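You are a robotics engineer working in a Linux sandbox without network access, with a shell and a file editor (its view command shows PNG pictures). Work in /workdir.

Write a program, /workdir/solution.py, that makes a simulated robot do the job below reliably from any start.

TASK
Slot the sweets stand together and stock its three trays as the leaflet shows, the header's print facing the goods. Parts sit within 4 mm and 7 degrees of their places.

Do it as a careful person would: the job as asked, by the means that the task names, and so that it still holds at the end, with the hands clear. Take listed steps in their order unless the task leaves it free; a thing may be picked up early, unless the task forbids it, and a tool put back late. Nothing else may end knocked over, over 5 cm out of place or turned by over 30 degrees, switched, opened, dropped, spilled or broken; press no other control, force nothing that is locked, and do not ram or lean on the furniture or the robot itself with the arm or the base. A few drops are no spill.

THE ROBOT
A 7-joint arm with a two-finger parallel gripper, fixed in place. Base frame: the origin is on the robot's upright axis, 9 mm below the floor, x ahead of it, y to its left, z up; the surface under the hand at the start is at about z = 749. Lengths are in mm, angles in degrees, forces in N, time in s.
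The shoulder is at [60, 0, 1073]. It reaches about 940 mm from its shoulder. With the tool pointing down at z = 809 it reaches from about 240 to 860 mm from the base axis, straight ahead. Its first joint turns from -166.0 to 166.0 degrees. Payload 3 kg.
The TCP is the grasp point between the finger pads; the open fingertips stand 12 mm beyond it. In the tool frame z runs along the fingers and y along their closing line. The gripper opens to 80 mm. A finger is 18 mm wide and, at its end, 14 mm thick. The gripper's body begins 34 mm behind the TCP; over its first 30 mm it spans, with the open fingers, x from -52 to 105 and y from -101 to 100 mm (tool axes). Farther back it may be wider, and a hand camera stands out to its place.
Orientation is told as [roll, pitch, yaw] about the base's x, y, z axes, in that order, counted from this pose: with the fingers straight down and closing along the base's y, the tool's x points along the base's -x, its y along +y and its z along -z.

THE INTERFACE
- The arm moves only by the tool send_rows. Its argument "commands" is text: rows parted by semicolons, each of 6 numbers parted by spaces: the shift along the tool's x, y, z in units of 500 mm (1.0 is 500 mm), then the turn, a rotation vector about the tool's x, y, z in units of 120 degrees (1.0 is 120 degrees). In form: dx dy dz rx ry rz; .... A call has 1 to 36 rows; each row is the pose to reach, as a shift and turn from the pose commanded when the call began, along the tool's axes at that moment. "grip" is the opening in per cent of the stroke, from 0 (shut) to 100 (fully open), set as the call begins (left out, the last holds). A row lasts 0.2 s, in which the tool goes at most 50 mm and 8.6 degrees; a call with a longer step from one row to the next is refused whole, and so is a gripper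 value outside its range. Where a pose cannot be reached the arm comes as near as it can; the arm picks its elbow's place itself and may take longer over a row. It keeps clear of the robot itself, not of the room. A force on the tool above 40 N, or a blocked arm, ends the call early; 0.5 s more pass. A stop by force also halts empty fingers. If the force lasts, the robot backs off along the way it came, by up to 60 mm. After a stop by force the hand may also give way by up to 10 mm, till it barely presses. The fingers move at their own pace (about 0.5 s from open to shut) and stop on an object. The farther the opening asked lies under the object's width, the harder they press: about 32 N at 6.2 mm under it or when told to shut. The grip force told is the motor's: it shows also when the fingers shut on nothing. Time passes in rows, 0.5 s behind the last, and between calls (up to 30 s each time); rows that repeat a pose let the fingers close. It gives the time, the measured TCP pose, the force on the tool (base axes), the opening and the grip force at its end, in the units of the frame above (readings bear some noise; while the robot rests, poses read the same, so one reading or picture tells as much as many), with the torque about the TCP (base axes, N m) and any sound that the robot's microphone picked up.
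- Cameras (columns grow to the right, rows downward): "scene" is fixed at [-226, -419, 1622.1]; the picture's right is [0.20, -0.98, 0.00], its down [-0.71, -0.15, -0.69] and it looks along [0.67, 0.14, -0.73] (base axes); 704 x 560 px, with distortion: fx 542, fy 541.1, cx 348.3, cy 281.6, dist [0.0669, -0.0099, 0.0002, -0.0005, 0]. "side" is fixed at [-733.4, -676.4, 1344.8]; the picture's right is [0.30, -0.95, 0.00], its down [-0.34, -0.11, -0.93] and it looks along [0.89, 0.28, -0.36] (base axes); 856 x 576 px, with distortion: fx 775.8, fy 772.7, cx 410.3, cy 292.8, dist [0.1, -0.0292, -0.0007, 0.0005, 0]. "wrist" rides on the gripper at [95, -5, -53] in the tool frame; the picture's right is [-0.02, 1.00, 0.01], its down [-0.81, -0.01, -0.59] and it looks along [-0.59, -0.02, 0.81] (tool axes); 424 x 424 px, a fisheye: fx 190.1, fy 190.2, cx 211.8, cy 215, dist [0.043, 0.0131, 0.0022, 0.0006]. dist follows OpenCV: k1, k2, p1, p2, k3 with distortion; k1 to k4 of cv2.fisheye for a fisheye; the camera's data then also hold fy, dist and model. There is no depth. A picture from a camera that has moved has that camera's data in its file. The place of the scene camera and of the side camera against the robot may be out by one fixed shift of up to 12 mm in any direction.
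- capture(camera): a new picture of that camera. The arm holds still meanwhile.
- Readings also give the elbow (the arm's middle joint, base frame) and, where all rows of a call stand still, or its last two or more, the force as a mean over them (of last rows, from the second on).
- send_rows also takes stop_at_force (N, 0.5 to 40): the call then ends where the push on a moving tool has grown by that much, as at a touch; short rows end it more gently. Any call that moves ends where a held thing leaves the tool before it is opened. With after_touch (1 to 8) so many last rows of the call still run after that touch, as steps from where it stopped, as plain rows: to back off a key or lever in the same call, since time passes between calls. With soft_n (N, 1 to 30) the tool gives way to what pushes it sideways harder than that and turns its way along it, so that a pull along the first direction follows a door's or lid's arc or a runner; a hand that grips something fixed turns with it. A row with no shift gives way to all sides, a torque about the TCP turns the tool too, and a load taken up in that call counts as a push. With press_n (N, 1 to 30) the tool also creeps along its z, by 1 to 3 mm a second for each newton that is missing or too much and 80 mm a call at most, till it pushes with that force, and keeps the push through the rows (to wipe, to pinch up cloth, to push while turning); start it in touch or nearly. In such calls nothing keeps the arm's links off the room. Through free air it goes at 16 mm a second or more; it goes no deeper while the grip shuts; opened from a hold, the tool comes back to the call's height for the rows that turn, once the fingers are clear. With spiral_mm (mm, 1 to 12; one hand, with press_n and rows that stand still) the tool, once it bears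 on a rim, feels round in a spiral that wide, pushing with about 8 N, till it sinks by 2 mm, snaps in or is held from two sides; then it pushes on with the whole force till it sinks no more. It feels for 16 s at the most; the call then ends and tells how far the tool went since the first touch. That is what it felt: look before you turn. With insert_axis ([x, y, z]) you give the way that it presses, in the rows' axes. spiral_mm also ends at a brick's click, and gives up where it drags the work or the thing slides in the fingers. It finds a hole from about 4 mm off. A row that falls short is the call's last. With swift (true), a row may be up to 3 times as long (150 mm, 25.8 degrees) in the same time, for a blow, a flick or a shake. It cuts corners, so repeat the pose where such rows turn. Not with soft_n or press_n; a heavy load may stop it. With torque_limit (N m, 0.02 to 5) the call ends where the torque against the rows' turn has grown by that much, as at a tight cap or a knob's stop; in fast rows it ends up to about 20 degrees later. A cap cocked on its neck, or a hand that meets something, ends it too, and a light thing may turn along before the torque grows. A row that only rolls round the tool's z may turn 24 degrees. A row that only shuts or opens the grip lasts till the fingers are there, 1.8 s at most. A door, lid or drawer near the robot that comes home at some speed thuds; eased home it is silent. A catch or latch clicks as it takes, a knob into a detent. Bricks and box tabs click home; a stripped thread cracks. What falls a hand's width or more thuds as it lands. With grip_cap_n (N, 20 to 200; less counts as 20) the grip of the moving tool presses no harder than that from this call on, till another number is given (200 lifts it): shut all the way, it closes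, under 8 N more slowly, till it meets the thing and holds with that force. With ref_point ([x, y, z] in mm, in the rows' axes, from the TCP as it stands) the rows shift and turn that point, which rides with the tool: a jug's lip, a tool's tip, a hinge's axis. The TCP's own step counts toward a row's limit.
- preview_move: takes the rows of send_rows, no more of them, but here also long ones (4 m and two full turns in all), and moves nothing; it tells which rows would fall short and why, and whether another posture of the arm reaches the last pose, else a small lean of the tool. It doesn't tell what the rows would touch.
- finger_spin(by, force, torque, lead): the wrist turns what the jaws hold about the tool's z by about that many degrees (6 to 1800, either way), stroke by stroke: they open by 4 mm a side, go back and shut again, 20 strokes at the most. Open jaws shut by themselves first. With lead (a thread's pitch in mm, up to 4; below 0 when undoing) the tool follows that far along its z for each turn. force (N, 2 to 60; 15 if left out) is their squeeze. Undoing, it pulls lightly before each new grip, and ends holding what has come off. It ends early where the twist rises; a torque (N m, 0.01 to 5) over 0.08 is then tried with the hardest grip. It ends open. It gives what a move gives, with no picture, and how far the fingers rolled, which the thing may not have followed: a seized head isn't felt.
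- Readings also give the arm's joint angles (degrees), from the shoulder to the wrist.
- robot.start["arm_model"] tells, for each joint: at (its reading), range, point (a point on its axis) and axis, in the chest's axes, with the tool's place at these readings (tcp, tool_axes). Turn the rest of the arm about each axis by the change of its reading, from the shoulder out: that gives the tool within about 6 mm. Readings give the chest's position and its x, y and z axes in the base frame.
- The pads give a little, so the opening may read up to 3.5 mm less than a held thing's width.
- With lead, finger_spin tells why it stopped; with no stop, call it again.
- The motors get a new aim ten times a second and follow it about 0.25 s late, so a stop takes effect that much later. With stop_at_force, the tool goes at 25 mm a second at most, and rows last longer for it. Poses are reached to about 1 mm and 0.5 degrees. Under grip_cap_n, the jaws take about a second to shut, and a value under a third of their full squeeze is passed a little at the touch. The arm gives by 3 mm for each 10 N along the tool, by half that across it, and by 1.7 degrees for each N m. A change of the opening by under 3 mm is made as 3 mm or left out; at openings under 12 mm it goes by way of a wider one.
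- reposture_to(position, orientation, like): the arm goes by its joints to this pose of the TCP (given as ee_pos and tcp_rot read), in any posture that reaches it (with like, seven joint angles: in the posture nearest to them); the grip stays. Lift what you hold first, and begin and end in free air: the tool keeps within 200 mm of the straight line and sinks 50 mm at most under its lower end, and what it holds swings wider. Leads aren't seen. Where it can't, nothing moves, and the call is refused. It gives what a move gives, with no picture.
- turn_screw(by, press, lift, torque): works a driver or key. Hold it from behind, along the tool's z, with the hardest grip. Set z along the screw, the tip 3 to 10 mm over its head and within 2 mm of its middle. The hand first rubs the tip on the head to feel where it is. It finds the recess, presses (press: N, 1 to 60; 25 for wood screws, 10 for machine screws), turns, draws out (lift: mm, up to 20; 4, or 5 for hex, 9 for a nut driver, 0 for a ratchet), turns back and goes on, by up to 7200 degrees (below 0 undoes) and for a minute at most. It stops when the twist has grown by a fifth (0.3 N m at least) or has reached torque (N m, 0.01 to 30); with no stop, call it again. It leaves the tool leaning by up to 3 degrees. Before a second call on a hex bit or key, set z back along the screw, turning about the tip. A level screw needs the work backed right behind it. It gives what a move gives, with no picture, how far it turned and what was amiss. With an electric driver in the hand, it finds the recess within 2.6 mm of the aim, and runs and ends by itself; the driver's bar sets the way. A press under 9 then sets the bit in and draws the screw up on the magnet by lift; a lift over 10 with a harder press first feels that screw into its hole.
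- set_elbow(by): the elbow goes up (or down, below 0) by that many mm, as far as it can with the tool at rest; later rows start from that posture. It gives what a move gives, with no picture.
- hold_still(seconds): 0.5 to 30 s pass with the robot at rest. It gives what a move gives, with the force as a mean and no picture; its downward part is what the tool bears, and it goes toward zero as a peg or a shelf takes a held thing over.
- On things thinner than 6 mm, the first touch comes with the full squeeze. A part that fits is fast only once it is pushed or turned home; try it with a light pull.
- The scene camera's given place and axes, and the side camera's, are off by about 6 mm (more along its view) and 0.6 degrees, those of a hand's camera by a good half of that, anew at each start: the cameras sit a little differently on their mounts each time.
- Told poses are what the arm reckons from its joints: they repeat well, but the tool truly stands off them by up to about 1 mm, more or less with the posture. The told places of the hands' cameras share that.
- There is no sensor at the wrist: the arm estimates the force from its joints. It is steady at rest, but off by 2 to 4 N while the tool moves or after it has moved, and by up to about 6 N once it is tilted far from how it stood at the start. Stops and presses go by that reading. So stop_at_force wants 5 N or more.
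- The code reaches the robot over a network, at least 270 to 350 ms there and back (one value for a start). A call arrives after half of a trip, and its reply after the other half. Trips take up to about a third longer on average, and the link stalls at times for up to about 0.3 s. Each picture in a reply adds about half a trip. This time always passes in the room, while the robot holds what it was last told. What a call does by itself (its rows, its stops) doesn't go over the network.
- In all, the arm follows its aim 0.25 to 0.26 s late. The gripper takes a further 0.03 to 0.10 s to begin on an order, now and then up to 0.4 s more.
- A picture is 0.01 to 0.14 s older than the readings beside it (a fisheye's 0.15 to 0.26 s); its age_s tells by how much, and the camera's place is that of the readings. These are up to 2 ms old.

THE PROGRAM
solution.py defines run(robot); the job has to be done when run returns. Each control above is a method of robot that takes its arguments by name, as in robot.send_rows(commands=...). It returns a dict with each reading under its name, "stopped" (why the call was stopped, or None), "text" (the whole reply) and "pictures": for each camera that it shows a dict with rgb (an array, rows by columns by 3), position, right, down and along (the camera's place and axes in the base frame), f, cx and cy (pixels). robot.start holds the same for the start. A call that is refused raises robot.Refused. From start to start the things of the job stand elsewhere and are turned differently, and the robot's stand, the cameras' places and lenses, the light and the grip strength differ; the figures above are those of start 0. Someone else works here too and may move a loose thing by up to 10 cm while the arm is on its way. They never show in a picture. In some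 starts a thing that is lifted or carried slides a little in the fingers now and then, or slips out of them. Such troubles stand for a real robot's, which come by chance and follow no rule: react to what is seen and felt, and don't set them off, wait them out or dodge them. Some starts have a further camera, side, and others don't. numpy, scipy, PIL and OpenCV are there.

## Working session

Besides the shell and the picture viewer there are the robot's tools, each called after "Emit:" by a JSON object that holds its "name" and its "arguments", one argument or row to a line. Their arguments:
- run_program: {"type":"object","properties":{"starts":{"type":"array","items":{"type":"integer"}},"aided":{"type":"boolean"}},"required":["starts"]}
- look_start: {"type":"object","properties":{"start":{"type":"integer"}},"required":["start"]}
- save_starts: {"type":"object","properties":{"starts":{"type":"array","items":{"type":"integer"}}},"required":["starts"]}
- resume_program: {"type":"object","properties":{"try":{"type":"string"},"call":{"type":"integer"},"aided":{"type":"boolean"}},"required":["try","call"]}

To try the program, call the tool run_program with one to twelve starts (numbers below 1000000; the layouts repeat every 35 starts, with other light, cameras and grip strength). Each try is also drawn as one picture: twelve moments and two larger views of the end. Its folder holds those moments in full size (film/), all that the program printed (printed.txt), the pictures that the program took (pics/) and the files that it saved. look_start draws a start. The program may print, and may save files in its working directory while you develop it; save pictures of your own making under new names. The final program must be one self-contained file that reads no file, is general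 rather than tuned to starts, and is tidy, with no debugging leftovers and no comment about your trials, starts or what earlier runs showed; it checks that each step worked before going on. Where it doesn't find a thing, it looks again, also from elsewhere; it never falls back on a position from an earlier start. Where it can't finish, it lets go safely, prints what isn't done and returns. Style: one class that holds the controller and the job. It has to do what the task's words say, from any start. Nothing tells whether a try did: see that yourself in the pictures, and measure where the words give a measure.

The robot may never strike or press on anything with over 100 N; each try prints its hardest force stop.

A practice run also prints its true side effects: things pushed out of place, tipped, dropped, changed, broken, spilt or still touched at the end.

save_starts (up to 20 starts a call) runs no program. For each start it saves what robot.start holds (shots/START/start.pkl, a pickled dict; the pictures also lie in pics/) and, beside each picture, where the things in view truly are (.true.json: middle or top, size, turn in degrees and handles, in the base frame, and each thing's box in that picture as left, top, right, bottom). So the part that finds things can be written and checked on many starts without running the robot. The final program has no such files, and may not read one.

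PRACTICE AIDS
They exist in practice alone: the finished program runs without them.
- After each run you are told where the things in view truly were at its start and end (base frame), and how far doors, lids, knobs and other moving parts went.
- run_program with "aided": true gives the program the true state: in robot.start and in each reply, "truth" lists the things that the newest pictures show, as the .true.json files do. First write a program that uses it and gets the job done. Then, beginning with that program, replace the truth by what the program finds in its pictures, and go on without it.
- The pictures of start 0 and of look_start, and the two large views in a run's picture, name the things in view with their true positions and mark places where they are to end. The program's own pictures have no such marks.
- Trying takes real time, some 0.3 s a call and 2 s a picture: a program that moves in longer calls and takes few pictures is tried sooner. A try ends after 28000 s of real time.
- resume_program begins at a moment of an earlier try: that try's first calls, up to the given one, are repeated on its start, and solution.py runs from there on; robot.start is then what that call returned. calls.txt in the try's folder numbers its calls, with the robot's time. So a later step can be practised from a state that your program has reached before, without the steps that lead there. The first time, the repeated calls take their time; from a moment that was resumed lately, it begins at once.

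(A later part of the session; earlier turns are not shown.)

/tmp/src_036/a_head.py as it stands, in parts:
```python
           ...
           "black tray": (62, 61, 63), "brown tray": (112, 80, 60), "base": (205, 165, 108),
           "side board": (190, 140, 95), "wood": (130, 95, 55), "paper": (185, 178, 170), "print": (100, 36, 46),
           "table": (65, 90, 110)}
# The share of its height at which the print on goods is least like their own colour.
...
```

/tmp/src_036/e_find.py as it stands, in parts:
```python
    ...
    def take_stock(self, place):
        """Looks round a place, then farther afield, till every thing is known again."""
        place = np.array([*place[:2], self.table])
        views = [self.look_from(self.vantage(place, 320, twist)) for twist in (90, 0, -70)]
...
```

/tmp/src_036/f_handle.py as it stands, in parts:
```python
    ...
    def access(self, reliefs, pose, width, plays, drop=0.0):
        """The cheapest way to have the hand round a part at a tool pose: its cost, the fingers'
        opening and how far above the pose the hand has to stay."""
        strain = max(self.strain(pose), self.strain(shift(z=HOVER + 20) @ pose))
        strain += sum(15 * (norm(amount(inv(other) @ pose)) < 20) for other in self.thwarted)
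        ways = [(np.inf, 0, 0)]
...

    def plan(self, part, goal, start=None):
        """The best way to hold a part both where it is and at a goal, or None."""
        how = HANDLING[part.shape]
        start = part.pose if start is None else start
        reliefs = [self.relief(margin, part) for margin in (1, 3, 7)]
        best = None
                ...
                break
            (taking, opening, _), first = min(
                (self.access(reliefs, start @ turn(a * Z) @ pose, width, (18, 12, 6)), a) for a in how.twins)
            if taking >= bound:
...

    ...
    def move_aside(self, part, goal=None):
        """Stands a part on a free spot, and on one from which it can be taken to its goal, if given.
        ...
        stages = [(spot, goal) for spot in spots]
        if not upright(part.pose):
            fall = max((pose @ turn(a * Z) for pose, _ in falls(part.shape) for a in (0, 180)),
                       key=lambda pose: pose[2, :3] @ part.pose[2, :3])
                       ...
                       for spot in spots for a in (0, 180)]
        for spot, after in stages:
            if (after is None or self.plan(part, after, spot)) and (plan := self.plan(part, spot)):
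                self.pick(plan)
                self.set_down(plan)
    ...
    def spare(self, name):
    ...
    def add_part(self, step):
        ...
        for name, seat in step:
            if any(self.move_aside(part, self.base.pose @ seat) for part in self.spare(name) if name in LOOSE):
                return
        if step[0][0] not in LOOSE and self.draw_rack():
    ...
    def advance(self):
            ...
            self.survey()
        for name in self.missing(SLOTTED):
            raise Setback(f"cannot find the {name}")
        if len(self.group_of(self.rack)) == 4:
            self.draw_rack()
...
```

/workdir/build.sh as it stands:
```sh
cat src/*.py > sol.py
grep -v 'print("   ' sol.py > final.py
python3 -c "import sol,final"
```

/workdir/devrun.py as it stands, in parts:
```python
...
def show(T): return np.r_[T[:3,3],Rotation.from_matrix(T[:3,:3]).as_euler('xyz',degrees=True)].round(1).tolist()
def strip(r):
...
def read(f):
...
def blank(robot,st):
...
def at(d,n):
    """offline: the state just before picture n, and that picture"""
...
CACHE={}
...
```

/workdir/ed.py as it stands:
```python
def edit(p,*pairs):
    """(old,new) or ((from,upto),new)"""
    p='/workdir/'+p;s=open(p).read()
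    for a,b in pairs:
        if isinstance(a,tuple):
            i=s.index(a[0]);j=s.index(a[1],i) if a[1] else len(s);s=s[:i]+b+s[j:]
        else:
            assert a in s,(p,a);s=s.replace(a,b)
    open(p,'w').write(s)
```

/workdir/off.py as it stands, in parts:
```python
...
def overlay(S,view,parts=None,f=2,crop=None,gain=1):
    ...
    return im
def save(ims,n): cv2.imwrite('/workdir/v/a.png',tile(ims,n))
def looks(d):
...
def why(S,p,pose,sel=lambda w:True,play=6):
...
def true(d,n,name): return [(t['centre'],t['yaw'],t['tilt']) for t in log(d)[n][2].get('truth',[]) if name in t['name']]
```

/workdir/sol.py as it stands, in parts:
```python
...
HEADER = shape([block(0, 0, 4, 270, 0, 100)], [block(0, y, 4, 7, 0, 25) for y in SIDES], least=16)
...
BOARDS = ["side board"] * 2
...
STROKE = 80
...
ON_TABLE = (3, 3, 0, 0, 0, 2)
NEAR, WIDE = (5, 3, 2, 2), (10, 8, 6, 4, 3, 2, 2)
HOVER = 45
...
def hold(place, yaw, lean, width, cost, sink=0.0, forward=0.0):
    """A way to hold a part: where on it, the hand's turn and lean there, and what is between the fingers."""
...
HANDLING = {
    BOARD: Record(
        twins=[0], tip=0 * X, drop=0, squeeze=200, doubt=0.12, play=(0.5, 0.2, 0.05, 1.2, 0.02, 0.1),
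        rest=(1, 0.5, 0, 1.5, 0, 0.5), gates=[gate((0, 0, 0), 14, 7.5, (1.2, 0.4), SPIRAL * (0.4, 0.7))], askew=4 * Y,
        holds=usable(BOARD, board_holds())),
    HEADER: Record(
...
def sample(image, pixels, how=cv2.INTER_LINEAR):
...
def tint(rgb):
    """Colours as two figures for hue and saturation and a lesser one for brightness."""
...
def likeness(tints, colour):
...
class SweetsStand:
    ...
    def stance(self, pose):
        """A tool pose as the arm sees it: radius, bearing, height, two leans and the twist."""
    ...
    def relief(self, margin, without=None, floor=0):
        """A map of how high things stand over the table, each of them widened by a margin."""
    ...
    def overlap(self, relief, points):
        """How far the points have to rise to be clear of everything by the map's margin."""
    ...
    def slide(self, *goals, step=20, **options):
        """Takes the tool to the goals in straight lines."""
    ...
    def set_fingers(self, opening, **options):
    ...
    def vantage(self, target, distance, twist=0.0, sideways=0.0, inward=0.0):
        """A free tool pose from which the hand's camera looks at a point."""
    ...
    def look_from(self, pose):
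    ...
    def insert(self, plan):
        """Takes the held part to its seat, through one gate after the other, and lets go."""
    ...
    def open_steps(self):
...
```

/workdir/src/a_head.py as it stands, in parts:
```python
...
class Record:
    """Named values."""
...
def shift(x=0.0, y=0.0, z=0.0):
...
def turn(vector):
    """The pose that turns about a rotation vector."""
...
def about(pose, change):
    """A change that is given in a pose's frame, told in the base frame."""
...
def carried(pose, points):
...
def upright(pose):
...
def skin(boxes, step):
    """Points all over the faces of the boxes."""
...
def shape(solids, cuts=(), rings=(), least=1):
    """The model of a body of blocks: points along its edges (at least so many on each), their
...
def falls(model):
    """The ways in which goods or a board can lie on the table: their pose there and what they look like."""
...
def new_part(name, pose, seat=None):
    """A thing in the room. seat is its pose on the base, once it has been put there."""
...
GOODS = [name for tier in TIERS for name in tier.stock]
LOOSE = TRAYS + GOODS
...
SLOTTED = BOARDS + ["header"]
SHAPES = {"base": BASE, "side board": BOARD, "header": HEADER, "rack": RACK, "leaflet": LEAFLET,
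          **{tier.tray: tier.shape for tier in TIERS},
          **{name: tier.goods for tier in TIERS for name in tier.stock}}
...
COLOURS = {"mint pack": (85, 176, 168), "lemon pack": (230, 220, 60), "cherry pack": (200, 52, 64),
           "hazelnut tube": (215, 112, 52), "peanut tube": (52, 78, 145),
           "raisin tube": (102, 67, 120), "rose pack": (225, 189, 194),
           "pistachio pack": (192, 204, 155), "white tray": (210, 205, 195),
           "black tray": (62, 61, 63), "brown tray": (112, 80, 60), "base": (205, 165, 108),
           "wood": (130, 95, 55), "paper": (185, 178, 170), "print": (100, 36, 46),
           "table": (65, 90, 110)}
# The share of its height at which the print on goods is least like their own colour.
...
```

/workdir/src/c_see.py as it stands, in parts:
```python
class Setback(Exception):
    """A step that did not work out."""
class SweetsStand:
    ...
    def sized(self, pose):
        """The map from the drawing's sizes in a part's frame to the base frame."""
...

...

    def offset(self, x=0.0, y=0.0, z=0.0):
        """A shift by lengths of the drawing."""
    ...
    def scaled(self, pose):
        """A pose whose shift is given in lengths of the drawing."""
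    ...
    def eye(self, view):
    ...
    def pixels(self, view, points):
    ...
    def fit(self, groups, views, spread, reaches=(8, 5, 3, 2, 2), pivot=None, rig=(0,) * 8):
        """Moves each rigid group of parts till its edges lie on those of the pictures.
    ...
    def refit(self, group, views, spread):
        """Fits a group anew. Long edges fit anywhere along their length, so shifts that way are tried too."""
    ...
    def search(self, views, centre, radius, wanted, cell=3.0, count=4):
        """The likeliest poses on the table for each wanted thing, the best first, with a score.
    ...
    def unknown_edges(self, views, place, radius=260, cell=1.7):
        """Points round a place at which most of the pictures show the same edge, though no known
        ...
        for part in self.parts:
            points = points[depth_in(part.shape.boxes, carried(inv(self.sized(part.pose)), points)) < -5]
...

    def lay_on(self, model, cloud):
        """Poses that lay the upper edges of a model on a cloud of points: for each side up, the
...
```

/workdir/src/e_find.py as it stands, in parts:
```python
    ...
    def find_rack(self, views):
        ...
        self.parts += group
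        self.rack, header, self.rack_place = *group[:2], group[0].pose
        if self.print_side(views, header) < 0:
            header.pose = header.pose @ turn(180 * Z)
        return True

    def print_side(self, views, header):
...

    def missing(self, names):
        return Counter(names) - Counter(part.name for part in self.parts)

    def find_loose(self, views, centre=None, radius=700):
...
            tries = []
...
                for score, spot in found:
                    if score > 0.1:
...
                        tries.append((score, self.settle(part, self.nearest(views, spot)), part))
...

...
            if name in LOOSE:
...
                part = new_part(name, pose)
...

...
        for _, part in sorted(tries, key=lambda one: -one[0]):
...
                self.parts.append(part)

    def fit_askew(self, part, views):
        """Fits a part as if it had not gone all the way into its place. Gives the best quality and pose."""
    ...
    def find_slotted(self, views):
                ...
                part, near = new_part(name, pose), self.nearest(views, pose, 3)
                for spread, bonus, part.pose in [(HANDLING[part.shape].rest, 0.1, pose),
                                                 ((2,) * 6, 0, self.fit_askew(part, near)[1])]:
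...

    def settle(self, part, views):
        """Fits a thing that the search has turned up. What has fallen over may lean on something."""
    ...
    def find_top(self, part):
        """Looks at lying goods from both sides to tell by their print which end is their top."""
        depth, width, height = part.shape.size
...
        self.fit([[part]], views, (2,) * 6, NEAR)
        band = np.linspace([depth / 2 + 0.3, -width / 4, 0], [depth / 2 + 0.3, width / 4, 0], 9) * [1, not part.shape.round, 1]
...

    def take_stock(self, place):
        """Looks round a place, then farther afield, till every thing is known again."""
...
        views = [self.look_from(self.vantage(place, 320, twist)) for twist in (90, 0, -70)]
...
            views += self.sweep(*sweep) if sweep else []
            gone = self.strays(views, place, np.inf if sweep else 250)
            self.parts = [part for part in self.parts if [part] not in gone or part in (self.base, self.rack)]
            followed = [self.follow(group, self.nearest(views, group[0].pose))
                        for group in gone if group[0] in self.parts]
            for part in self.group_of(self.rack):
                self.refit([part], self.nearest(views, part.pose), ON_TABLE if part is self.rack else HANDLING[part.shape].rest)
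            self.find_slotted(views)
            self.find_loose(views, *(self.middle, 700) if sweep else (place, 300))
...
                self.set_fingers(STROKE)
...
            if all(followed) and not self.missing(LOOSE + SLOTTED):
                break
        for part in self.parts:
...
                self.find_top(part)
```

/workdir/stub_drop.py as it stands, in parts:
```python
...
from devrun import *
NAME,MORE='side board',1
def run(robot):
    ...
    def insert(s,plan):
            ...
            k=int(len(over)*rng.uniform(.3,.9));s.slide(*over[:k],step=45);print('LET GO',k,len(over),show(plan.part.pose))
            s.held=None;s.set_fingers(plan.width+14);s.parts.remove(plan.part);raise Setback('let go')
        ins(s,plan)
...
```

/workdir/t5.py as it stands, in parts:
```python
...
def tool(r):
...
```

```bash
cd /workdir && cat > /tmp/e1.py <<'EOF'
import sys; sys.path.insert(0,'/workdir')
from ed import edit
edit('src/e_find.py',
(('    def find_loose(self','    def fit_askew'),'''    def find_loose(self, views, centre=None, radius=700):
        """Finds the trays and goods on the table that are not known: first those that stand, then
        those that lie. Tells whether all are known now."""
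        for lying, least in [(False, 0.8), (True, 0.62)]:
            ways = [(name, np.eye(4), SHAPES[name]) for name in self.missing(LOOSE)]
            ways += [(name, *fall) for name in self.missing(GOODS) if lying for fall in falls(SHAPES[name])]
            wanted = [self.outline(body, COLOURS[name], -SHAPES[name].round * pose[2, 3]) for name, pose, body in ways]
            tries = []
            for (name, pose, _), found in zip(ways, self.search(views, self.middle if centre is None else centre, radius, wanted)):
                for score, spot in found:
                    if score > 0.1:
                        part = new_part(name, spot @ self.scaled(pose))
                        tries.append((score, self.settle(part, self.nearest(views, spot)), part))
            self.admit([(score * quality ** 2, part) for score, quality, part in tries if quality > least])
        return not self.missing(LOOSE)

    def find_fallen(self, views, place):
        """Finds things that are not known, however they lie, in pictures from all round a place."""
        cloud, tries = self.unknown_edges(views, place), []
        for name in self.missing(SLOTTED + LOOSE) if len(cloud) else ():
            points = cloud
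            if name in LOOSE:
                alike = [sample(cv2.dilate(likeness(tint(view.rgb), COLOURS[name]), None, iterations=2),
                                self.pixels(view, cloud[None]))[0] for view in views]
                points = cloud[np.mean(alike, 0) > 0.3]
            for pose in self.lay_on(SHAPES[name], points) if len(points) > 20 else ():
                part = new_part(name, pose)
                quality, = self.fit([[part]], views, (8,) * 6, (4, 3, 2, 2), shift(*self.centre(part)))
                lowest = carried(self.sized(part.pose), part.shape.points)[:, 2].min()
                if (quality > 0.8 and lowest > self.table - 4 and not (name in GOODS and part.pose[2, 2] < -0.9)
                        and len(self.showing([part], views, len(part.shape.points) / 2)) > 2):
                    tries.append((quality, part))
        print("   fallen", [(part.name, round(quality, 2)) for quality, part in tries])
        self.admit(tries)

    def admit(self, tries):
        """Takes the best of the rated parts as found, as far as they are missing and their place is free."""
        for _, part in sorted(tries, key=lambda one: -one[0]):
            if (self.missing(SLOTTED + LOOSE)[part.name]
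                    and not any(self.clash(part, other) or self.clash(other, part) for other in self.parts)):
                self.parts.append(part)

'''),
(('        depth, width, height = part.shape.size\n        middle','        self.fit([[part]], views, (2,) * 6, NEAR)'),
'''        depth, width, height = part.shape.size
        views = [self.look_from(self.vantage(self.centre(part), 220, *how)) for how in [(0, 0, 20), (80, 20), (-80, -20)]]
'''),
(('    def take_stock',None),'''    def take_stock(self, place):
        """Looks round a place, then farther afield, till every thing is known again."""
        place, known = np.array([*place[:2], self.table]), list(self.parts)
        views = [self.look_from(self.vantage(place, 320, twist)) for twist in (90, 0, -70)]
        for sweep, spot in [(None, place), ((500, 0), self.base.pose[:3, 3]), ((620, 60), self.rack.pose[:3, 3])]:
            views += self.sweep(*sweep) if sweep else []
            gone = self.strays(views, place, np.inf if sweep else 250)
            self.parts = [part for part in self.parts if [part] not in gone or part in (self.base, self.rack)]
            followed = [self.follow(group, self.nearest(views, group[0].pose))
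                        for group in gone if group[0] in self.parts]
            for part in self.group_of(self.rack):
                self.refit([part], self.nearest(views, part.pose), ON_TABLE if part is self.rack else HANDLING[part.shape].rest)
            self.find_slotted(views)
            self.find_loose(views, *(self.middle, 700) if sweep else (place, 300))
            if self.missing(LOOSE + SLOTTED) and not self.held:
                self.set_fingers(STROKE)
                ring = [self.look_from(self.vantage(spot, 400, twist)) for twist in range(-95, 181, 55)]
                self.find_fallen(ring, spot)
                views += ring
            if all(followed) and not self.missing(LOOSE + SLOTTED):
                break
        for part in self.parts:
            if part not in known and part.name in GOODS and not upright(part.pose):
                self.find_top(part)
'''))
edit('src/c_see.py',
('    def offset(self,','''    def centre(self, part):
        return carried(self.sized(part.pose), part.shape.size * Z / 2)

    def offset(self,'''),
("points)) < -5]\n        return points","points)) < -5]\n        return points[::len(points) // 20000 + 1]"))
edit('src/a_head.py',('''           "side board": (190, 140, 95), "wood": (130, 95, 55), "paper": (185, 178, 170), "print": (100, 36, 46),
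           "table": (65, 90, 110)}''','''           "wood": (130, 95, 55), "paper": (185, 178, 170), "print": (100, 36, 46),
           "table": (65, 90, 110)}'''))
EOF
cp -r src /tmp/src_036 && python3 /tmp/e1.py && sh build.sh && cat off.py
```

```text
from devrun import *
from common import tile,truth
def overlay(S,view,parts=None,f=2,crop=None,gain=1):
    im=cv2.resize(np.asarray(view.lens['rgb'])[...,::-1],None,fx=f,fy=f,interpolation=cv2.INTER_CUBIC)
    im=np.clip(im*float(gain),0,255).astype(np.uint8)
    for p in (S.parts if parts is None else parts):
        P,_=S.edges(view,p,S.parts)
        for x,y in np.round((S.pixels(view,P)+.5)*f-.5).astype(int): im[y,x]=(0,255,0) if p is not S.held else (255,255,0)
    if crop: im=im[crop[1]*f:crop[3]*f,crop[0]*f:crop[2]*f].copy()
    cv2.putText(im,str(view.n),(0,15),0,.6,(0,255,255),2)
    return im
def save(ims,n): cv2.imwrite('/workdir/v/a.png',tile(ims,n))
def looks(d):
    at(d,0);return [x[1] for x in CACHE[glob.glob('/workdir/runs/'+d+'*')[0]][0] if x[0]=='look']
def peaks(S,v,part,a,b,w,th=6):
    """edge positions along a line a..b in the part's frame, averaged over +-w"""
    a,b=np.array(a,float),np.array(b,float);n=int(norm(b-a)*20);L=np.linspace(a,b,n);P=L[None]+np.linspace(-1,1,9)[:,None,None]*np.array(w)
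    p=sample(v.rgb,S.pixels(v,carried(S.sized(part.pose),P)),cv2.INTER_CUBIC).mean(0)
    from scipy.ndimage import gaussian_filter1d as G;from scipy.signal import find_peaks
    g=norm(G(p,3,axis=0,order=1),axis=1)*20;k=find_peaks(g,height=th*3,distance=14)[0];ax=abs(b-a).argmax()
    return L[k,ax].round(2).tolist()
def zoom(d,n,f=5,w=55):
    S,v=at(d,n);c=S.pixels(v,S.held.pose[None,:3,3])[0].astype(int).clip(w,424-w)
    return overlay(S,v,f=f,crop=(c[0]-w,c[1]-w,c[0]+w,c[1]+w),gain=1.2)
def why(S,p,pose,sel=lambda w:True,play=6):
    R=S.relief(1,p);how=HANDLING[p.shape]
    for w in how.holds:
        for a in list(how.twins)[:2]:
            if not sel(w): continue
            T=pose@turn(a*Z)@S.offset(*w.place)@w.pose;P=S.bulk(T,max(12.5,w.width*S.scale+play))
            c,r=(P[:,:2]+ROOM+.5).astype(int).T;o=R.heights[r,c]-P[:,2]+S.table+1;k=o.argmax()
            print('     ',a,show(w.pose@FINGERS_DOWN)[2:],'strain %.1f'%S.strain(T),S.stance(T).round()[[0,3,4,5]],'lift %.1f'%o[k],carried(inv(T),P[k]).round())
def track(d,names=('board','tray')):
    """changes of the true places during an aided run"""
    L=read(glob.glob('/workdir/runs/'+d+'*')[0]+'/log.pkl');seen=set()
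    for n,(m,k,o) in enumerate(L):
        for t in o.get('truth') or []:
            key=(t['name'],tuple(t['centre']),t['yaw'],t['tilt'],tuple(t['foot_top_z']))
            if key not in seen and any(x in t['name'] for x in names):
                seen.add(key)
                if n>30: print(n,*key)
def log(d): at(d,0);return CACHE[glob.glob('/workdir/runs/'+d+'*')[0]][1].L
def calls(d,a,b):
    for n,(m,k,o) in list(enumerate(log(d)))[a:b]:
        print(n,m[:4],{x:y for x,y in k.items() if x not in('commands','camera')},*([] if m=='capture' else [o['ee_pos'],o['tcp_rot'],o['ft_force'],o['width'],(o['stopped'] or '')[:30]]))
def true(d,n,name): return [(t['centre'],t['yaw'],t['tilt']) for t in log(d)[n][2].get('truth',[]) if name in t['name']]
```

```bash
cd /workdir && cat > /tmp/e2.py <<'EOF'
import sys; sys.path.insert(0,'/workdir')
from ed import edit
edit('src/e_find.py',
('''                break
        for part in self.parts:
            if part not in known and part.name in GOODS and not upright(part.pose):
                self.find_top(part)
''','''                return
'''),
("place, known = np.array([*place[:2], self.table]), list(self.parts)","place = np.array([*place[:2], self.table])"),
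('''for other in self.parts)):
                self.parts.append(part)

''','''for other in self.parts)):
                self.parts.append(part)
                if part.name in GOODS and not upright(part.pose):
                    self.find_top(part)

'''),
('''                    tries.append((quality, part))
        print("   fallen"''','''                    tries.append((quality, self.faced(part, views)))
        print("   fallen"'''),
('''        self.rack, header, self.rack_place = *group[:2], group[0].pose
        if self.print_side(views, header) < 0:
            header.pose = header.pose @ turn(180 * Z)
        return True
''','''        self.rack, self.rack_place = group[0], group[0].pose
        self.faced(group[1], views)
        return True
'''),
('''    def missing(self, names):''','''    def faced(self, part, views):
        """The part; if it is the header, posed so that the print is on its front."""
        if part.shape is HEADER and self.print_side(views, part) < 0:
            part.pose = part.pose @ turn(180 * Z)
        return part

    def missing(self, names):'''),
(('                for spread, bonus, part.pose in','    def settle'),'''                askew = self.fit_askew(part, near)[1]
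                for start, spread, bonus in [(pose, HANDLING[part.shape].rest, 0.1), (askew, (2,) * 6, 0)]:
                    part = new_part(name, start)
                    self.refit([part], near, spread)
                    quality, = self.fit([[part]], near, spread)
                    if quality > 0.7 and not any(self.clash(part, other, -8) for other in self.parts if other.name in SLOTTED):
                        tries.append((quality + bonus, part))
            print("   slotted", [round(one[0], 2) for one in tries])
            if tries:
                self.parts.append(self.faced(max(tries, key=lambda one: one[0])[1], views))

'''))
EOF
python3 /tmp/e2.py && sh build.sh && cat > t26.py <<'EOF'
from off import *
from multiprocessing import Pool
import io,contextlib
def one(a):
    d,name,place,V,P=a
    if not any(d in k for k in CACHE): CACHE.clear()
    W=[at(d,n) for n in V];S=W[-1][0];W=[w[1] for w in W];t=time.time()
    S.unknown_edges=lambda *a:P;S.find_top=lambda p:None
    # also lose things that are far away: any find of those is false
    far=[p for p in S.parts if p.name in SLOTTED+LOOSE and p.seat is None and abs(p.pose[:2,3]-place[:2]).max()>420]
    far=[p for p in far if p.name not in GOODS][:2]+[p for p in far if p.name in GOODS][:2]
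    S.parts=[p for p in S.parts if p not in far];n=len(S.parts);m=dict(S.missing(SLOTTED+LOOSE))
    b=io.StringIO()
    with contextlib.redirect_stdout(b): S.find_fallen(W,place)
    print(d[9:],name,len(m),'->',[(p.name,int(min([norm(np.array(x[0])-S.centre(p)) for x in true(d,V[2],p.name.split()[0])]+[999])),round(float(p.pose[2,2]),2)) for p in S.parts[n:]],'%.0fs'%(time.time()-t),flush=True)
if __name__=='__main__':
    R=pickle.load(open('clouds.pkl','rb'))
    if sys.argv[1:]: R=[R[int(k)] for k in sys.argv[1:]]
    with Pool(2) as p: p.map(one,R,4)
EOF
timeout 570 python3 t26.py
```

```text
17 side board 3 -> [('side board', 0, 1.0)] 15s
20 brown tray 5 -> [('white tray', 1, 1.0), ('brown tray', 1, 0.92), ('side board', 1, -0.06)] 27s
17 white tray 4 -> [('white tray', 1, 1.0), ('side board', 0, 1.0)] 17s
23 side board 3 -> [('side board', 0, 0.07)] 17s
20 side board 3 -> [('side board', 0, -0.07)] 16s
23 white tray 4 -> [('white tray', 1, 1.0), ('side board', 0, -0.01)] 23s
20 white tray 4 -> [('white tray', 0, 1.0)] 23s
18 header 3 -> [('header', 999, 0.36)] 17s
23 brown tray 4 -> [('white tray', 1, 1.0), ('brown tray', 1, 1.0)] 24s
18 mint pack 2 -> [('mint pack', 1, 1.0), ('header', 999, 0.36)] 11s
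19 header 3 -> [('header', 999, -0.19)] 11s
18 hazelnut tube 4 -> [('header', 999, 0.36), ('raisin tube', 705, 0.02), ('mint pack', 1, 1.0)] 17s
19 mint pack 3 -> [('mint pack', 0, -0.0), ('header', 999, -0.24)] 13s
19 hazelnut tube 5 -> [('mint pack', 1, -0.01), ('header', 999, -0.19), ('hazelnut tube', 1, 1.0)] 17s
18 rose pack 5 -> [('rose pack', 1, 1.0), ('mint pack', 1, 1.0), ('header', 999, -0.36)] 21s
19 rose pack 4 -> [('rose pack', 1, 1.0)] 13s
25 header 2 -> [('header', 999, 0.31)] 10s
26 header 3 -> [('header', 999, -0.18)] 6s
25 mint pack 2 -> [('mint pack', 1, 0.01)] 9s
26 mint pack 3 -> [('mint pack', 1, 1.0), ('header', 999, 0.19)] 9s
25 hazelnut tube 4 -> [] 10s
26 hazelnut tube 3 -> [('mint pack', 1, 1.0)] 12s
25 rose pack 5 -> [('rose pack', 1, 0.0)] 13s
26 rose pack 4 -> [('hazelnut tube', 1, 1.0), ('rose pack', 1, 1.0), ('mint pack', 1, 1.0)] 15s
```

```bash
cd /workdir && cat > /tmp/e3.py <<'EOF'
import sys; sys.path.insert(0,'/workdir')
from ed import edit
edit('src/f_handle.py',
('''        opening and how far above the pose the hand has to stay."""
        strain = max(self.strain(pose), self.strain(shift(z=HOVER + 20) @ pose))
''','''        opening and how far above the pose the hand has to stay. The hand comes from straight
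        above, so its fingers have to be nearly level with each other."""
        slant = abs(pose[2, 1])
        strain = max(self.strain(pose), self.strain(shift(z=HOVER + 20) @ pose)) + 20 * slant if slant < 0.35 else np.inf
'''),
('''        if not upright(part.pose):
            fall = max(''','''        if part.name in GOODS + BOARDS and not upright(part.pose):
            fall = max('''),
('''        for spot, after in stages:
            if (after is None or self.plan(part, after, spot)) and (plan := self.plan(part, spot)):
''','''        relief, points = self.relief(5, part), skin(part.shape.boxes, 8)
        for spot, after in stages:
            if (self.overlap(relief, carried(self.sized(spot), points)) < relief.margin + 1
                    and (after is None or self.plan(part, after, spot)) and (plan := self.plan(part, spot))):
'''),
('''            if any(self.move_aside(part, self.base.pose @ seat) for part in self.spare(name) if name in LOOSE):''',
'''            if any(self.move_aside(part, self.base.pose @ seat) for part in self.spare(name)
                   if name != "header" and part not in self.group_of(self.rack)):'''),
('''        for name in self.missing(SLOTTED):
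            raise Setback(f"cannot find the {name}")
''','''        if self.missing(SLOTTED):
            raise Setback("cannot find the " + " and the ".join(self.missing(SLOTTED)))
'''))
edit('stub_drop.py',("NAME,MORE='side board',1","NAME,MORE=open('/workdir/mode').read().strip(),1"),
("            s.held=None;","            if 'board' in NAME: s.slide(about(shift(*s.tool[:3,3]),turn(rng.choice([-8,8])*plan.part.pose[:3,0]))@s.tool)\n            s.held=None;"))
EOF
python3 /tmp/e3.py && sh build.sh && echo "side board" > mode && cp stub_drop.py solution.py && sed -n '/def move_aside/,/return False/p' src/f_handle.py
```

```text
    def move_aside(self, part, goal=None):
        """Stands a part on a free spot, and on one from which it can be taken to its goal, if given.
        What lies so that the hand cannot stand it up is first laid down another way round."""
        spots = self.free_spots(part) if self.plan(part, part.pose) else []
        stages = [(spot, goal) for spot in spots]
        if part.name in GOODS + BOARDS and not upright(part.pose):
            fall = max((pose @ turn(a * Z) for pose, _ in falls(part.shape) for a in (0, 180)),
                       key=lambda pose: pose[2, :3] @ part.pose[2, :3])
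            stages += [(spot @ turn(a * Z) @ self.scaled(fall), spot @ turn(heading(fall[:2, 1]) * Z - 90 * Z))
                       for spot in spots for a in (0, 180)]
        relief, points = self.relief(5, part), skin(part.shape.boxes, 8)
        for spot, after in stages:
            if (self.overlap(relief, carried(self.sized(spot), points)) < relief.margin + 1
                    and (after is None or self.plan(part, after, spot)) and (plan := self.plan(part, spot))):
                self.pick(plan)
                self.set_down(plan)
                return True
        return False
```

Emit:
{"name": "run_program", "arguments": {
  "starts": [20,23,3,8],
  "aided": true
}}

```text
start 20: the program ran to its end; ended at 594 s after 215 calls; force stops 0; side effects: none; picture: runs/037_start20/film.png
truly, at the start (base frame, mm): side board middle [91.0, 737.0, 828.0], turned 44.0 degrees; side board middle [116.0, 761.0, 828.0], turned 44.0 degrees; white stand tray middle [-36.0, 604.0, 747.0], turned -60.0 degrees; mint gum pack middle [557.0, 247.0, 765.0], turned -73.0 degrees; mint gum pack middle [442.0, 582.0, 765.0], turned 1.0 degrees; lemon drop pack middle [547.0, 411.0, 765.0], turned -16.0 degrees; cherry drop pack middle [517.0, 341.0, 765.0], turned 88.0 degrees; cherry drop pack middle [487.0, 475.0, 765.0], turned -89.0 degrees; black stand tray middle [40.0, 669.0, 747.0], turned -49.0 degrees; hazelnut tube middle [400.0, 130.0, 773.0], turned -173.0 degrees; peanut tube middle [401.0, 259.0, 773.0], turned -157.0 degrees; raisin tube middle [486.0, 400.0, 773.0], turned 41.0 degrees; peanut tube middle [538.0, 164.0, 773.0], turned -76.0 degrees; hazelnut tube middle [717.0, 158.0, 773.0], turned 121.0 degrees; brown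 stand tray middle [175.0, 359.0, 747.0], turned 143.0 degrees; rose delight pack middle [497.0, 49.0, 773.0], turned -135.0 degrees
truly, at the end (base frame, mm): side board middle [236.0, 686.0, 837.0], turned 44.0 degrees; side board middle [380.0, 429.0, 827.0], turned -30.0 degrees; white stand tray middle [-36.0, 604.0, 747.0], turned -60.0 degrees; mint gum pack middle [557.0, 247.0, 765.0], turned -73.0 degrees; mint gum pack middle [454.0, 193.0, 765.0], turned -90.0 degrees; lemon drop pack middle [547.0, 411.0, 765.0], turned -16.0 degrees; cherry drop pack middle [517.0, 341.0, 765.0], turned 88.0 degrees; cherry drop pack middle [487.0, 475.0, 765.0], turned -89.0 degrees; black stand tray middle [40.0, 669.0, 747.0], turned -49.0 degrees; hazelnut tube middle [400.0, 130.0, 773.0], turned -173.0 degrees; peanut tube middle [401.0, 259.0, 773.0], turned -157.0 degrees; raisin tube middle [486.0, 400.0, 773.0], turned 41.0 degrees; peanut tube middle [538.0, 164.0, 773.0], turned -76.0 degrees; hazelnut tube middle [717.0, 158.0, 773.0], turned 121.0 degrees; brown stand tray middle [175.0, 359.0, 747.0], turned 143.0 degrees; rose delight pack middle [497.0, 49.0, 773.0], turned -135.0 degrees

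start 23: the program ran to its end; ended at 319 s after 115 calls; force stops 0; side effects: none; picture: runs/037_start23/film.png
truly, at the start (base frame, mm): side board middle [647.0, 406.0, 824.0], turned 2.0 degrees; side board middle [680.0, 407.0, 824.0], turned 2.0 degrees; white stand tray middle [493.0, 500.0, 743.0], turned -80.0 degrees; mint gum pack middle [331.0, 126.0, 762.0], turned 40.0 degrees; mint gum pack middle [370.0, 17.0, 762.0], turned 115.0 degrees; lemon drop pack middle [382.0, -44.0, 762.0], turned -33.0 degrees; cherry drop pack middle [394.0, -283.0, 762.0], turned 141.0 degrees; cherry drop pack middle [584.0, -54.0, 762.0], turned 83.0 degrees; black stand tray middle [323.0, 472.0, 743.0], turned -92.0 degrees; hazelnut tube middle [600.0, -318.0, 769.0], turned -72.0 degrees; peanut tube middle [658.0, -197.0, 769.0], turned -43.0 degrees; raisin tube middle [475.0, -246.0, 769.0], turned -172.0 degrees; peanut tube middle [727.0, -156.0, 769.0], turned -137.0 degrees; hazelnut tube middle [478.0, -83.0, 769.0], turned -149.0 degrees; brown stand tray middle [392.0, 504.0, 743.0], turned -90.0 degrees; rose delight pack middle [725.0, 87.0, 769.0], turned 48.0 degrees
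truly, at the end (base frame, mm): side board middle [529.0, 478.0, 757.0], turned 10.0 degrees; side board middle [534.0, 264.0, 823.0], turned 102.0 degrees; white stand tray middle [493.0, 500.0, 743.0], turned -80.0 degrees; mint gum pack middle [331.0, 126.0, 762.0], turned 40.0 degrees; mint gum pack middle [370.0, 17.0, 762.0], turned 115.0 degrees; lemon drop pack middle [382.0, -44.0, 762.0], turned -33.0 degrees; cherry drop pack middle [394.0, -283.0, 762.0], turned 141.0 degrees; cherry drop pack middle [584.0, -54.0, 762.0], turned 83.0 degrees; black stand tray middle [323.0, 472.0, 743.0], turned -92.0 degrees; hazelnut tube middle [600.0, -318.0, 769.0], turned -72.0 degrees; peanut tube middle [658.0, -197.0, 769.0], turned -43.0 degrees; raisin tube middle [475.0, -246.0, 769.0], turned -172.0 degrees; peanut tube middle [727.0, -156.0, 769.0], turned -137.0 degrees; hazelnut tube middle [478.0, -83.0, 769.0], turned -149.0 degrees; brown stand tray middle [389.0, 504.0, 743.0], turned -90.0 degrees; rose delight pack middle [725.0, 87.0, 769.0], turned 48.0 degrees

start 3: the program ran to its end; ended at 407 s after 147 calls; force stops 0; side effects: none; picture: runs/037_start3/film.png
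truly, at the start (base frame, mm): side board middle [673.0, -102.0, 827.0], turned -36.0 degrees; side board middle [701.0, -122.0, 827.0], turned -36.0 degrees; white stand tray middle [547.0, 31.0, 744.0], turned -117.0 degrees; mint gum pack middle [79.0, -543.0, 763.0], turned 128.0 degrees; mint gum pack middle [21.0, -620.0, 763.0], turned 11.0 degrees; lemon drop pack middle [253.0, -392.0, 763.0], turned 46.0 degrees; cherry drop pack middle [94.0, -446.0, 763.0], turned -38.0 degrees; cherry drop pack middle [97.0, -390.0, 763.0], turned -30.0 degrees; black stand tray middle [411.0, -25.0, 744.0], turned 49.0 degrees; hazelnut tube middle [203.0, -505.0, 771.0], turned 74.0 degrees; peanut tube middle [213.0, -317.0, 771.0], turned 169.0 degrees; raisin tube middle [217.0, -255.0, 771.0], turned -133.0 degrees; peanut tube middle [233.0, -606.0, 771.0], turned -154.0 degrees; hazelnut tube middle [151.0, -283.0, 771.0], turned -60.0 degrees; brown stand tray middle [636.0, -16.0, 744.0], turned -126.0 degrees; rose delight pack middle [141.0, -657.0, 770.0], turned -28.0 degrees
truly, at the end (base frame, mm): side board middle [504.0, -191.0, 826.0], turned 51.0 degrees; side board middle [610.0, -91.0, 758.0], turned -36.0 degrees; white stand tray middle [544.0, 32.0, 744.0], turned -119.0 degrees; mint gum pack middle [79.0, -543.0, 763.0], turned 128.0 degrees; mint gum pack middle [21.0, -620.0, 763.0], turned 11.0 degrees; lemon drop pack middle [253.0, -392.0, 763.0], turned 46.0 degrees; cherry drop pack middle [94.0, -446.0, 763.0], turned -38.0 degrees; cherry drop pack middle [97.0, -390.0, 763.0], turned -30.0 degrees; black stand tray middle [411.0, -25.0, 744.0], turned 49.0 degrees; hazelnut tube middle [203.0, -505.0, 771.0], turned 74.0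 degrees; peanut tube middle [213.0, -317.0, 771.0], turned 169.0 degrees; raisin tube middle [217.0, -255.0, 771.0], turned -133.0 degrees; peanut tube middle [233.0, -606.0, 771.0], turned -154.0 degrees; hazelnut tube middle [151.0, -283.0, 771.0], turned -60.0 degrees; brown stand tray middle [636.0, -16.0, 744.0], turned -126.0 degrees; rose delight pack middle [141.0, -657.0, 770.0], turned -28.0 degrees

start 8: the program ran to its end; ended at 582 s after 207 calls; force stops 0; side effects: none; picture: runs/037_start8/film.png
truly, at the start (base frame, mm): side board middle [725.0, 313.0, 833.0], turned -31.0 degrees; side board middle [755.0, 295.0, 833.0], turned -31.0 degrees; white stand tray middle [421.0, 431.0, 748.0], turned -69.0 degrees; mint gum pack middle [682.0, -230.0, 768.0], turned -135.0 degrees; mint gum pack middle [592.0, -454.0, 768.0], turned 45.0 degrees; lemon drop pack middle [732.0, -64.0, 768.0], turned 133.0 degrees; cherry drop pack middle [489.0, -200.0, 768.0], turned -98.0 degrees; cherry drop pack middle [763.0, -10.0, 768.0], turned 140.0 degrees; black stand tray middle [322.0, 370.0, 748.0], turned -81.0 degrees; hazelnut tube middle [568.0, -139.0, 776.0], turned 168.0 degrees; peanut tube middle [561.0, -196.0, 776.0], turned 52.0 degrees; raisin tube middle [433.0, -301.0, 776.0], turned 80.0 degrees; peanut tube middle [527.0, -317.0, 776.0], turned -15.0 degrees; hazelnut tube middle [406.0, 138.0, 776.0], turned 178.0 degrees; brown stand tray middle [517.0, 408.0, 748.0], turned -62.0 degrees; rose delight pack middle [673.0, -144.0, 775.0], turned 176.0 degrees
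truly, at the end (base frame, mm): side board middle [796.0, 238.0, 807.0], turned -31.0 degrees; side board middle [575.0, -43.0, 832.0], turned -82.0 degrees; white stand tray middle [421.0, 431.0, 748.0], turned -69.0 degrees; mint gum pack middle [682.0, -230.0, 768.0], turned -135.0 degrees; mint gum pack middle [592.0, -454.0, 768.0], turned 45.0 degrees; lemon drop pack middle [632.0, -331.0, 768.0], turned 90.0 degrees; cherry drop pack middle [489.0, -200.0, 768.0], turned -98.0 degrees; cherry drop pack middle [601.0, -263.0, 768.0], turned 90.0 degrees; black stand tray middle [322.0, 370.0, 748.0], turned -81.0 degrees; hazelnut tube middle [568.0, -139.0, 776.0], turned 168.0 degrees; peanut tube middle [561.0, -196.0, 776.0], turned 52.0 degrees; raisin tube middle [433.0, -301.0, 776.0], turned 80.0 degrees; peanut tube middle [527.0, -317.0, 776.0], turned -15.0 degrees; hazelnut tube middle [406.0, 138.0, 776.0], turned 178.0 degrees; brown stand tray middle [517.0, 408.0, 748.0], turned -62.0 degrees; rose delight pack middle [673.0, -144.0, 775.0], turned 176.0 degrees
```

```bash
cd /workdir; for d in runs/037_*; do echo "## $d"; sed -n '/LET GO/,$p' $d/out.txt | cut -c1-170 | uniq -c | head -16; done; python3 - <<'EOF'
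from off import *
ims=[]
for s in (20,23,3,8):
    d='037_start%d'%s;L=looks(d);S,v=at(d,L[-2]);ims.append(overlay(S,v,parts=[p for p in S.parts if p.name=='side board'],f=1))
save(ims,4)
EOF
```

```text
## runs/037_start20
      1 LET GO 9 22 [185.4, 678.8, 857.1, 0.2, 0.4, 116.7]
      1 Setback: let go
      1 GONE [('rack', [114.0, 760.0])] 75
      1    slotted []
      1 FOUND True []
      1    fallen [('side board', np.float64(0.82))]
      1    slotted []
      1 FOUND True []
      1    fallen []
      1    slotted []
      1 FOUND True []
      1    fallen [('side board', np.float64(0.88))]
      1 == side board @169 t=481 cpu=218
      1    plan side board cost 16.5 open 18/10 rise 0.0 [74.5, 0.0, 166.5, 0.0, -20.0, 0.0] [808.0, 90.0, -165.0, 12.0, -16.0, 45.0]
      1    width 5.6 5.8 23.0
      1    gate [0 0] [0. 0.] False [0.5 0.7 0.1] 13.8
## runs/037_start23
      1 LET GO 15 25 [593.8, 308.7, 831.3, 0.7, 7.5, 148.4]
      1 Setback: let go
      1    slotted []
      1 FOUND True []
      1    fallen [('side board', np.float64(0.96))]
      1 == side board @80 t=224 cpu=97
      1    plan side board cost 13.8 open 18/10 rise 0.0 [73.4, 0.0, 164.0, 0.0, 0.0, 0.0] [782.0, 38.0, -173.0, 0.0, 0.0, 54.0]
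      1    width 5.4 5.7 31.0
      1   !94 [0.0, 0.4, 1.3] ['stopped in row 7: F']
      1    gate [0 0] [0. 0.] False [-0.7 -1.1  1.3] stop
      1    gate [0 0] [0. 0.] False [-1.3 -0.  -3.5] 4.6
      1    gate [0 0] [-0.3  0.5] True [-2.9  0.3 -4.2] 6.0
      1    off [-2.4  0.6  2.3  0.1  0.3 -0.1] [-6.9, 0.5, 13.2]
      1    press [ 597.   27. -289.   -0.    0.    0.] [0.8 1.2 2.2] [-5.4, -2.5, 18.9]
      1    sits side board [0.96 0.88] [-0.5  0.2  0. ] [0.2 0. ]
      1 == END @115 t=318 cpu=102
## runs/037_start3
      1 LET GO 13 20 [594.7, -201.1, 821.3, 0.4, 0.2, 100.6]
      1 Setback: let go
      1    slotted []
      1 FOUND True []
      1    fallen [('side board', np.float64(0.97))]
      1 == side board @83 t=232 cpu=99
      1    plan side board cost 9.7 open 18/10 rise 0.0 [19.8, 0.0, 83.1, 0.0, -20.0, 0.0] [631.0, -8.0, -252.0, 18.0, -10.0, 61.0]
      1    width 5.5 5.9 37.8
      1    gate [0 0] [0. 0.] True [-2.   0.1 -5.4] 5.1
      1    off [-2.3 -0.7  4.  -0.3  0.5 -0.1] [-5.6, 0.8, 20.7]
      1    SLID 100 [-0.6, 0.7, -1.8, -0.0, 1.4, 0.4]
      1    ends [2.7 8.7]
      1    press [ 544.  -25. -284.   -0.    0.    2.] [0.4 0.1 0.6] [-6.3, 0.8, 17.2]
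      1    sits side board [1.02 0.92] [-0.7  0.1  0. ] [1.7 0. ]
      1    leant -2.3
      1    plan side board cost 8.7 open 18/10 rise 0.0 [19.8, 0.0, 83.1, 0.0, -20.0, 0.0] [465.0, -23.0, -253.0, 4.0, 20.0, 164.0]
## runs/037_start8
      1 LET GO 11 21 [692.3, 156.7, 861.1, -0.1, 0.6, 39.6]
      1 Setback: let go
      1    slotted []
      1 FOUND True []
      1    fallen [('side board', np.float64(0.88))]
      1    slotted []
      1 FOUND True []
      1    fallen []
      1    slotted []
      1 FOUND True []
      1    fallen [('side board', np.float64(0.89))]
      1 == side board @179 t=504 cpu=200
      1    plan side board cost 15.9 open 18/10 rise 0.0 [76.9, 0.0, 171.7, 0.0, -20.0, 0.0] [818.0, 26.0, -158.0, 11.0, -17.0, 33.0]
      1    width 5.6 6.0 45.3
      1    gate [0 0] [0. 0.] True [-0.1  0.3 -7.2] 0.0
      1    off [ 0.2  0.2  0.2 -0.2  0.   0.1] [0.7, 0.9, 0.8]
```

View /workdir/v/a.png

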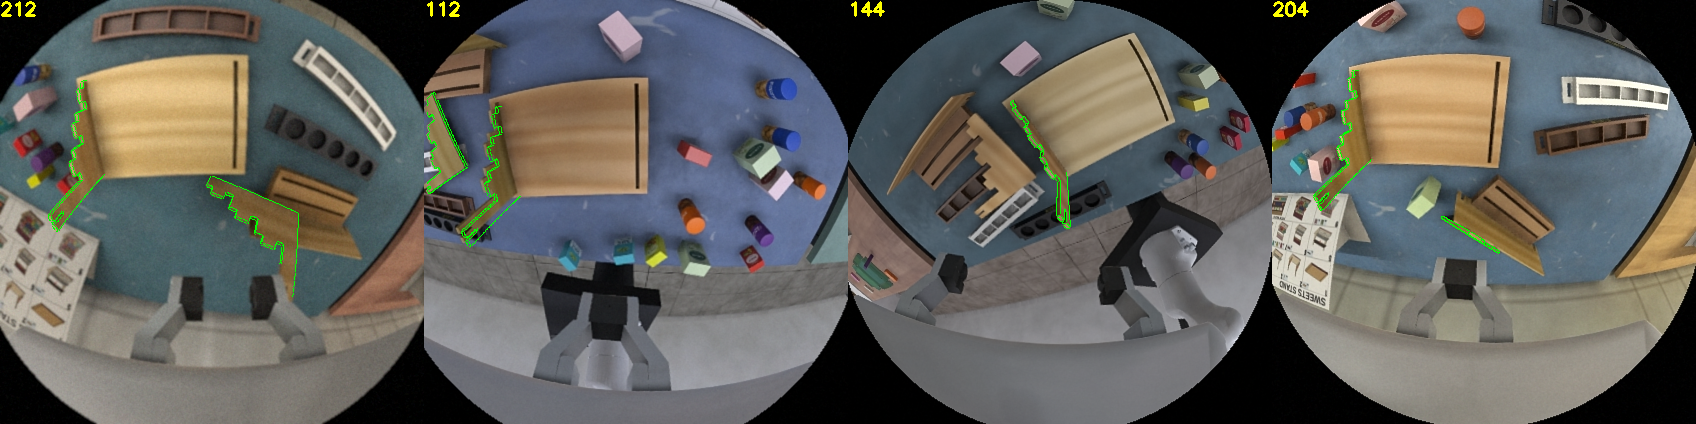

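```bash
cd /workdir && cat > t27.py <<'EOF'
from off import *
def end(d):
    d=glob.glob('/workdir/runs/'+d+'*')[0];st=[x for x in read(d+'/states.pkl') if x[0]=='mark'][-1]
    return blank(Record(n=st[1]),st[2])
if __name__=='__main__':
  for d in sys.argv[1:]:
    S=end(d)
    for p in S.spare('side board'):
        if p in S.group_of(S.rack): continue
        seat=S.open_steps()[0][0][1];t=time.time()
        print(d,S.robot.n,'axes z',p.pose[2,:3].round(2),'r',S.stance(p.pose)[:1].round(),'h',(S.centre(p)[2]-S.table).round())
        a=S.plan(p,p.pose);b=S.plan(p,S.base.pose@seat)
        for x in (a,b): print('   ',x and (round(x.cost),show(x.hold@FINGERS_DOWN),S.stance(p.pose@x.hold).round()))
        if not a: why(S,p,p.pose,lambda w:abs((p.pose@w.pose)[2,1])<.5 and (p.pose@w.pose)[2,2]<-.5)
        S.pick=lambda pl:print('    aside',round(pl.cost),show(pl.hold@FINGERS_DOWN),show(pl.goal));S.set_down=lambda p:None
        S.move_aside(p,S.base.pose@seat);print('   %.0fs'%(time.time()-t))
EOF
python3 t27.py 037_start20 037_start23 037_start3 037_start8
```

```text
037_start20 215 axes z [0.21 0.25 0.95] r [701.] h 101.0
    (26, [74.5, 0.0, 166.5, 0.0, 0.0, 0.0], array([ 758.,   78., -145.,   18.,    5.,   54.]))
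    (19, [74.5, 0.0, 166.5, 0.0, 0.0, 0.0], array([ 758.,   78., -145.,   18.,    5.,   54.]))
    aside 19 [74.5, 0.0, 166.5, 0.0, 0.0, 0.0] [627.1, 120.5, 736.6, 0.0, 0.0, 0.0]
ASIDE side board True
   0s
037_start23 115 axes z [-0.01  1.    0.  ] r [648.] h 24.0
    (36, [73.4, 10.5, 119.2, -90.0, -90.0, 0.0], array([ 611.,   51., -308.,   -0.,   -1.,   67.]))
    (42, [73.4, 13.3, 119.2, -0.0, -45.0, -90.0], array([ 611.,   51., -305.,  -42.,   17.,   67.]))
ASIDE side board False
   1s
037_start3 147 axes z [-0.02  1.   -0.  ] r [527.] h 25.0
    None
    None
      0 [0.0, -0.0, 45.0, 90.0] strain inf [ 533.  -37.   26. -127.] lift 23.2 [110. -21. -47.]
      0 [0.0, -0.0, -45.0, -90.0] strain 2.9 [533. -37.  26.  53.] lift 14.4 [-9. 30. 12.]
      0 [0.0, -0.0, 45.0, 90.0] strain inf [ 508.  -39.   23. -123.] lift 9.8 [110. -21. -47.]
      0 [0.0, -0.0, 54.0, 90.0] strain inf [ 508.  -31.   18. -123.] lift 1.0 [  9. -30.  12.]
      0 [0.0, -90.0, 90.0, 0.0] strain 7.0 [ 508.   -1.   -1. -122.] lift 1.0 [  9. -30.  12.]
      0 [0.0, -0.0, -45.0, -90.0] strain 3.2 [508. -39.  23.  57.] lift 1.0 [-9. 30. 12.]
      0 [0.0, -0.0, -54.0, -90.0] strain 3.1 [508. -31.  18.  57.] lift 1.0 [-9. 30. 12.]
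      0 [0.0, -90.0, -90.0, 0.0] strain 1.0 [508.  -1.  -1.  58.] lift 1.0 [-9. 30. 12.]
      0 [0.0, -0.0, 45.0, 90.0] strain inf [ 530.  -37.   26. -126.] lift 9.8 [110. -21. -47.]
      0 [0.0, -0.0, 54.0, 90.0] strain inf [ 530.  -30.   20. -126.] lift 1.0 [  9. -30.  12.]
      0 [0.0, -90.0, 90.0, 0.0] strain 8.2 [ 530.   -1.   -1. -126.] lift 1.0 [  9. -30.  12.]
      0 [0.0, -0.0, -45.0, -90.0] strain 2.9 [530. -37.  26.  54.] lift 1.0 [-9. 30. 12.]
      0 [0.0, -0.0, -54.0, -90.0] strain 2.7 [530. -30.  20.  54.] lift 1.0 [-9. 30. 12.]
      0 [0.0, -90.0, -90.0, 0.0] strain 0.9 [530.  -1.  -1.  54.] lift 1.0 [-9. 30. 12.]
ASIDE side board False
   0s
037_start8 207 axes z [-0.76 -0.65 -0.  ] r [708.] h 69.0
    None
    None
ASIDE side board False
   0s
```

```bash
cd /workdir && python3 - <<'EOF'
from ed import edit
edit('src/f_handle.py',
('''            (taking, opening, _), first = min(
                (self.access(reliefs, start @ turn(a * Z) @ pose, width, (18, 12, 6)), a) for a in how.twins)''',
'''            (taking, opening, _), first = min(
                (self.access(reliefs, start @ turn(a * Z) @ pose, width, (18, 12, 6), graze), a) for a in how.twins)'''),
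('''        """The best way to hold a part both where it is and at a goal, or None."""
        how = HANDLING[part.shape]
        start = part.pose if start is None else start
''','''        """The best way to hold a part both where it is and at a goal, or None. The fingertips may
        graze what a fallen part lies on."""
        how = HANDLING[part.shape]
        start = part.pose if start is None else start
        graze = 0 if upright(start) else 2
'''))
EOF
sh build.sh; python3 t27.py 037_start3; cat stub_res.py
```

```text
037_start3 147 axes z [-0.02  1.   -0.  ] r [527.] h 25.0
    None
    (42, [76.2, 13.3, 123.7, -0.0, -45.0, -90.0], array([ 508.,   -2., -304.,  -39.,   23.,   57.]))
      0 [0.0, -0.0, 45.0, 90.0] strain inf [ 533.  -37.   26. -127.] lift 23.2 [110. -21. -47.]
      0 [0.0, -0.0, -45.0, -90.0] strain 2.9 [533. -37.  26.  53.] lift 14.4 [-9. 30. 12.]
      0 [0.0, -0.0, 45.0, 90.0] strain inf [ 508.  -39.   23. -123.] lift 9.8 [110. -21. -47.]
      0 [0.0, -0.0, 54.0, 90.0] strain inf [ 508.  -31.   18. -123.] lift 1.0 [  9. -30.  12.]
      0 [0.0, -90.0, 90.0, 0.0] strain 7.0 [ 508.   -1.   -1. -122.] lift 1.0 [  9. -30.  12.]
      0 [0.0, -0.0, -45.0, -90.0] strain 3.2 [508. -39.  23.  57.] lift 1.0 [-9. 30. 12.]
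      0 [0.0, -0.0, -54.0, -90.0] strain 3.1 [508. -31.  18.  57.] lift 1.0 [-9. 30. 12.]
      0 [0.0, -90.0, -90.0, 0.0] strain 1.0 [508.  -1.  -1.  58.] lift 1.0 [-9. 30. 12.]
      0 [0.0, -0.0, 45.0, 90.0] strain inf [ 530.  -37.   26. -126.] lift 9.8 [110. -21. -47.]
      0 [0.0, -0.0, 54.0, 90.0] strain inf [ 530.  -30.   20. -126.] lift 1.0 [  9. -30.  12.]
      0 [0.0, -90.0, 90.0, 0.0] strain 8.2 [ 530.   -1.   -1. -126.] lift 1.0 [  9. -30.  12.]
      0 [0.0, -0.0, -45.0, -90.0] strain 2.9 [530. -37.  26.  54.] lift 1.0 [-9. 30. 12.]
      0 [0.0, -0.0, -54.0, -90.0] strain 2.7 [530. -30.  20.  54.] lift 1.0 [-9. 30. 12.]
      0 [0.0, -90.0, -90.0, 0.0] strain 0.9 [530.  -1.  -1.  54.] lift 1.0 [-9. 30. 12.]
ASIDE side board False
   0s
import sys; sys.path.insert(0,'/workdir')
from devrun import *
MORE=1
CASES=[('030_start213',142),('030_start213',371)]
def run(robot):
    r=robot.start
    def far(c):
        o=read('/workdir/runs/%s/log.pkl'%c[0])[c[1]][2]
        w=lambda r:np.array(r['ee_pos'] if 'ee_pos' in r else r['pictures']['wrist']['position'])
        return norm(w(o)-w(r))
    S=begin(robot,min(CASES,key=far))
    sys.stdout=open('out.txt','w',buffering=1);S.quiet=False
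    n=len(S.stand())+MORE;adv=Dev.advance
    def advance(s):
        if len(s.stand())>=n: raise End
        adv(s)
    Dev.advance=advance
    try: S.build()
    except End: pass
    except Exception: print('FAILED',traceback.format_exc()[-900:])
    S.mark('END')
```

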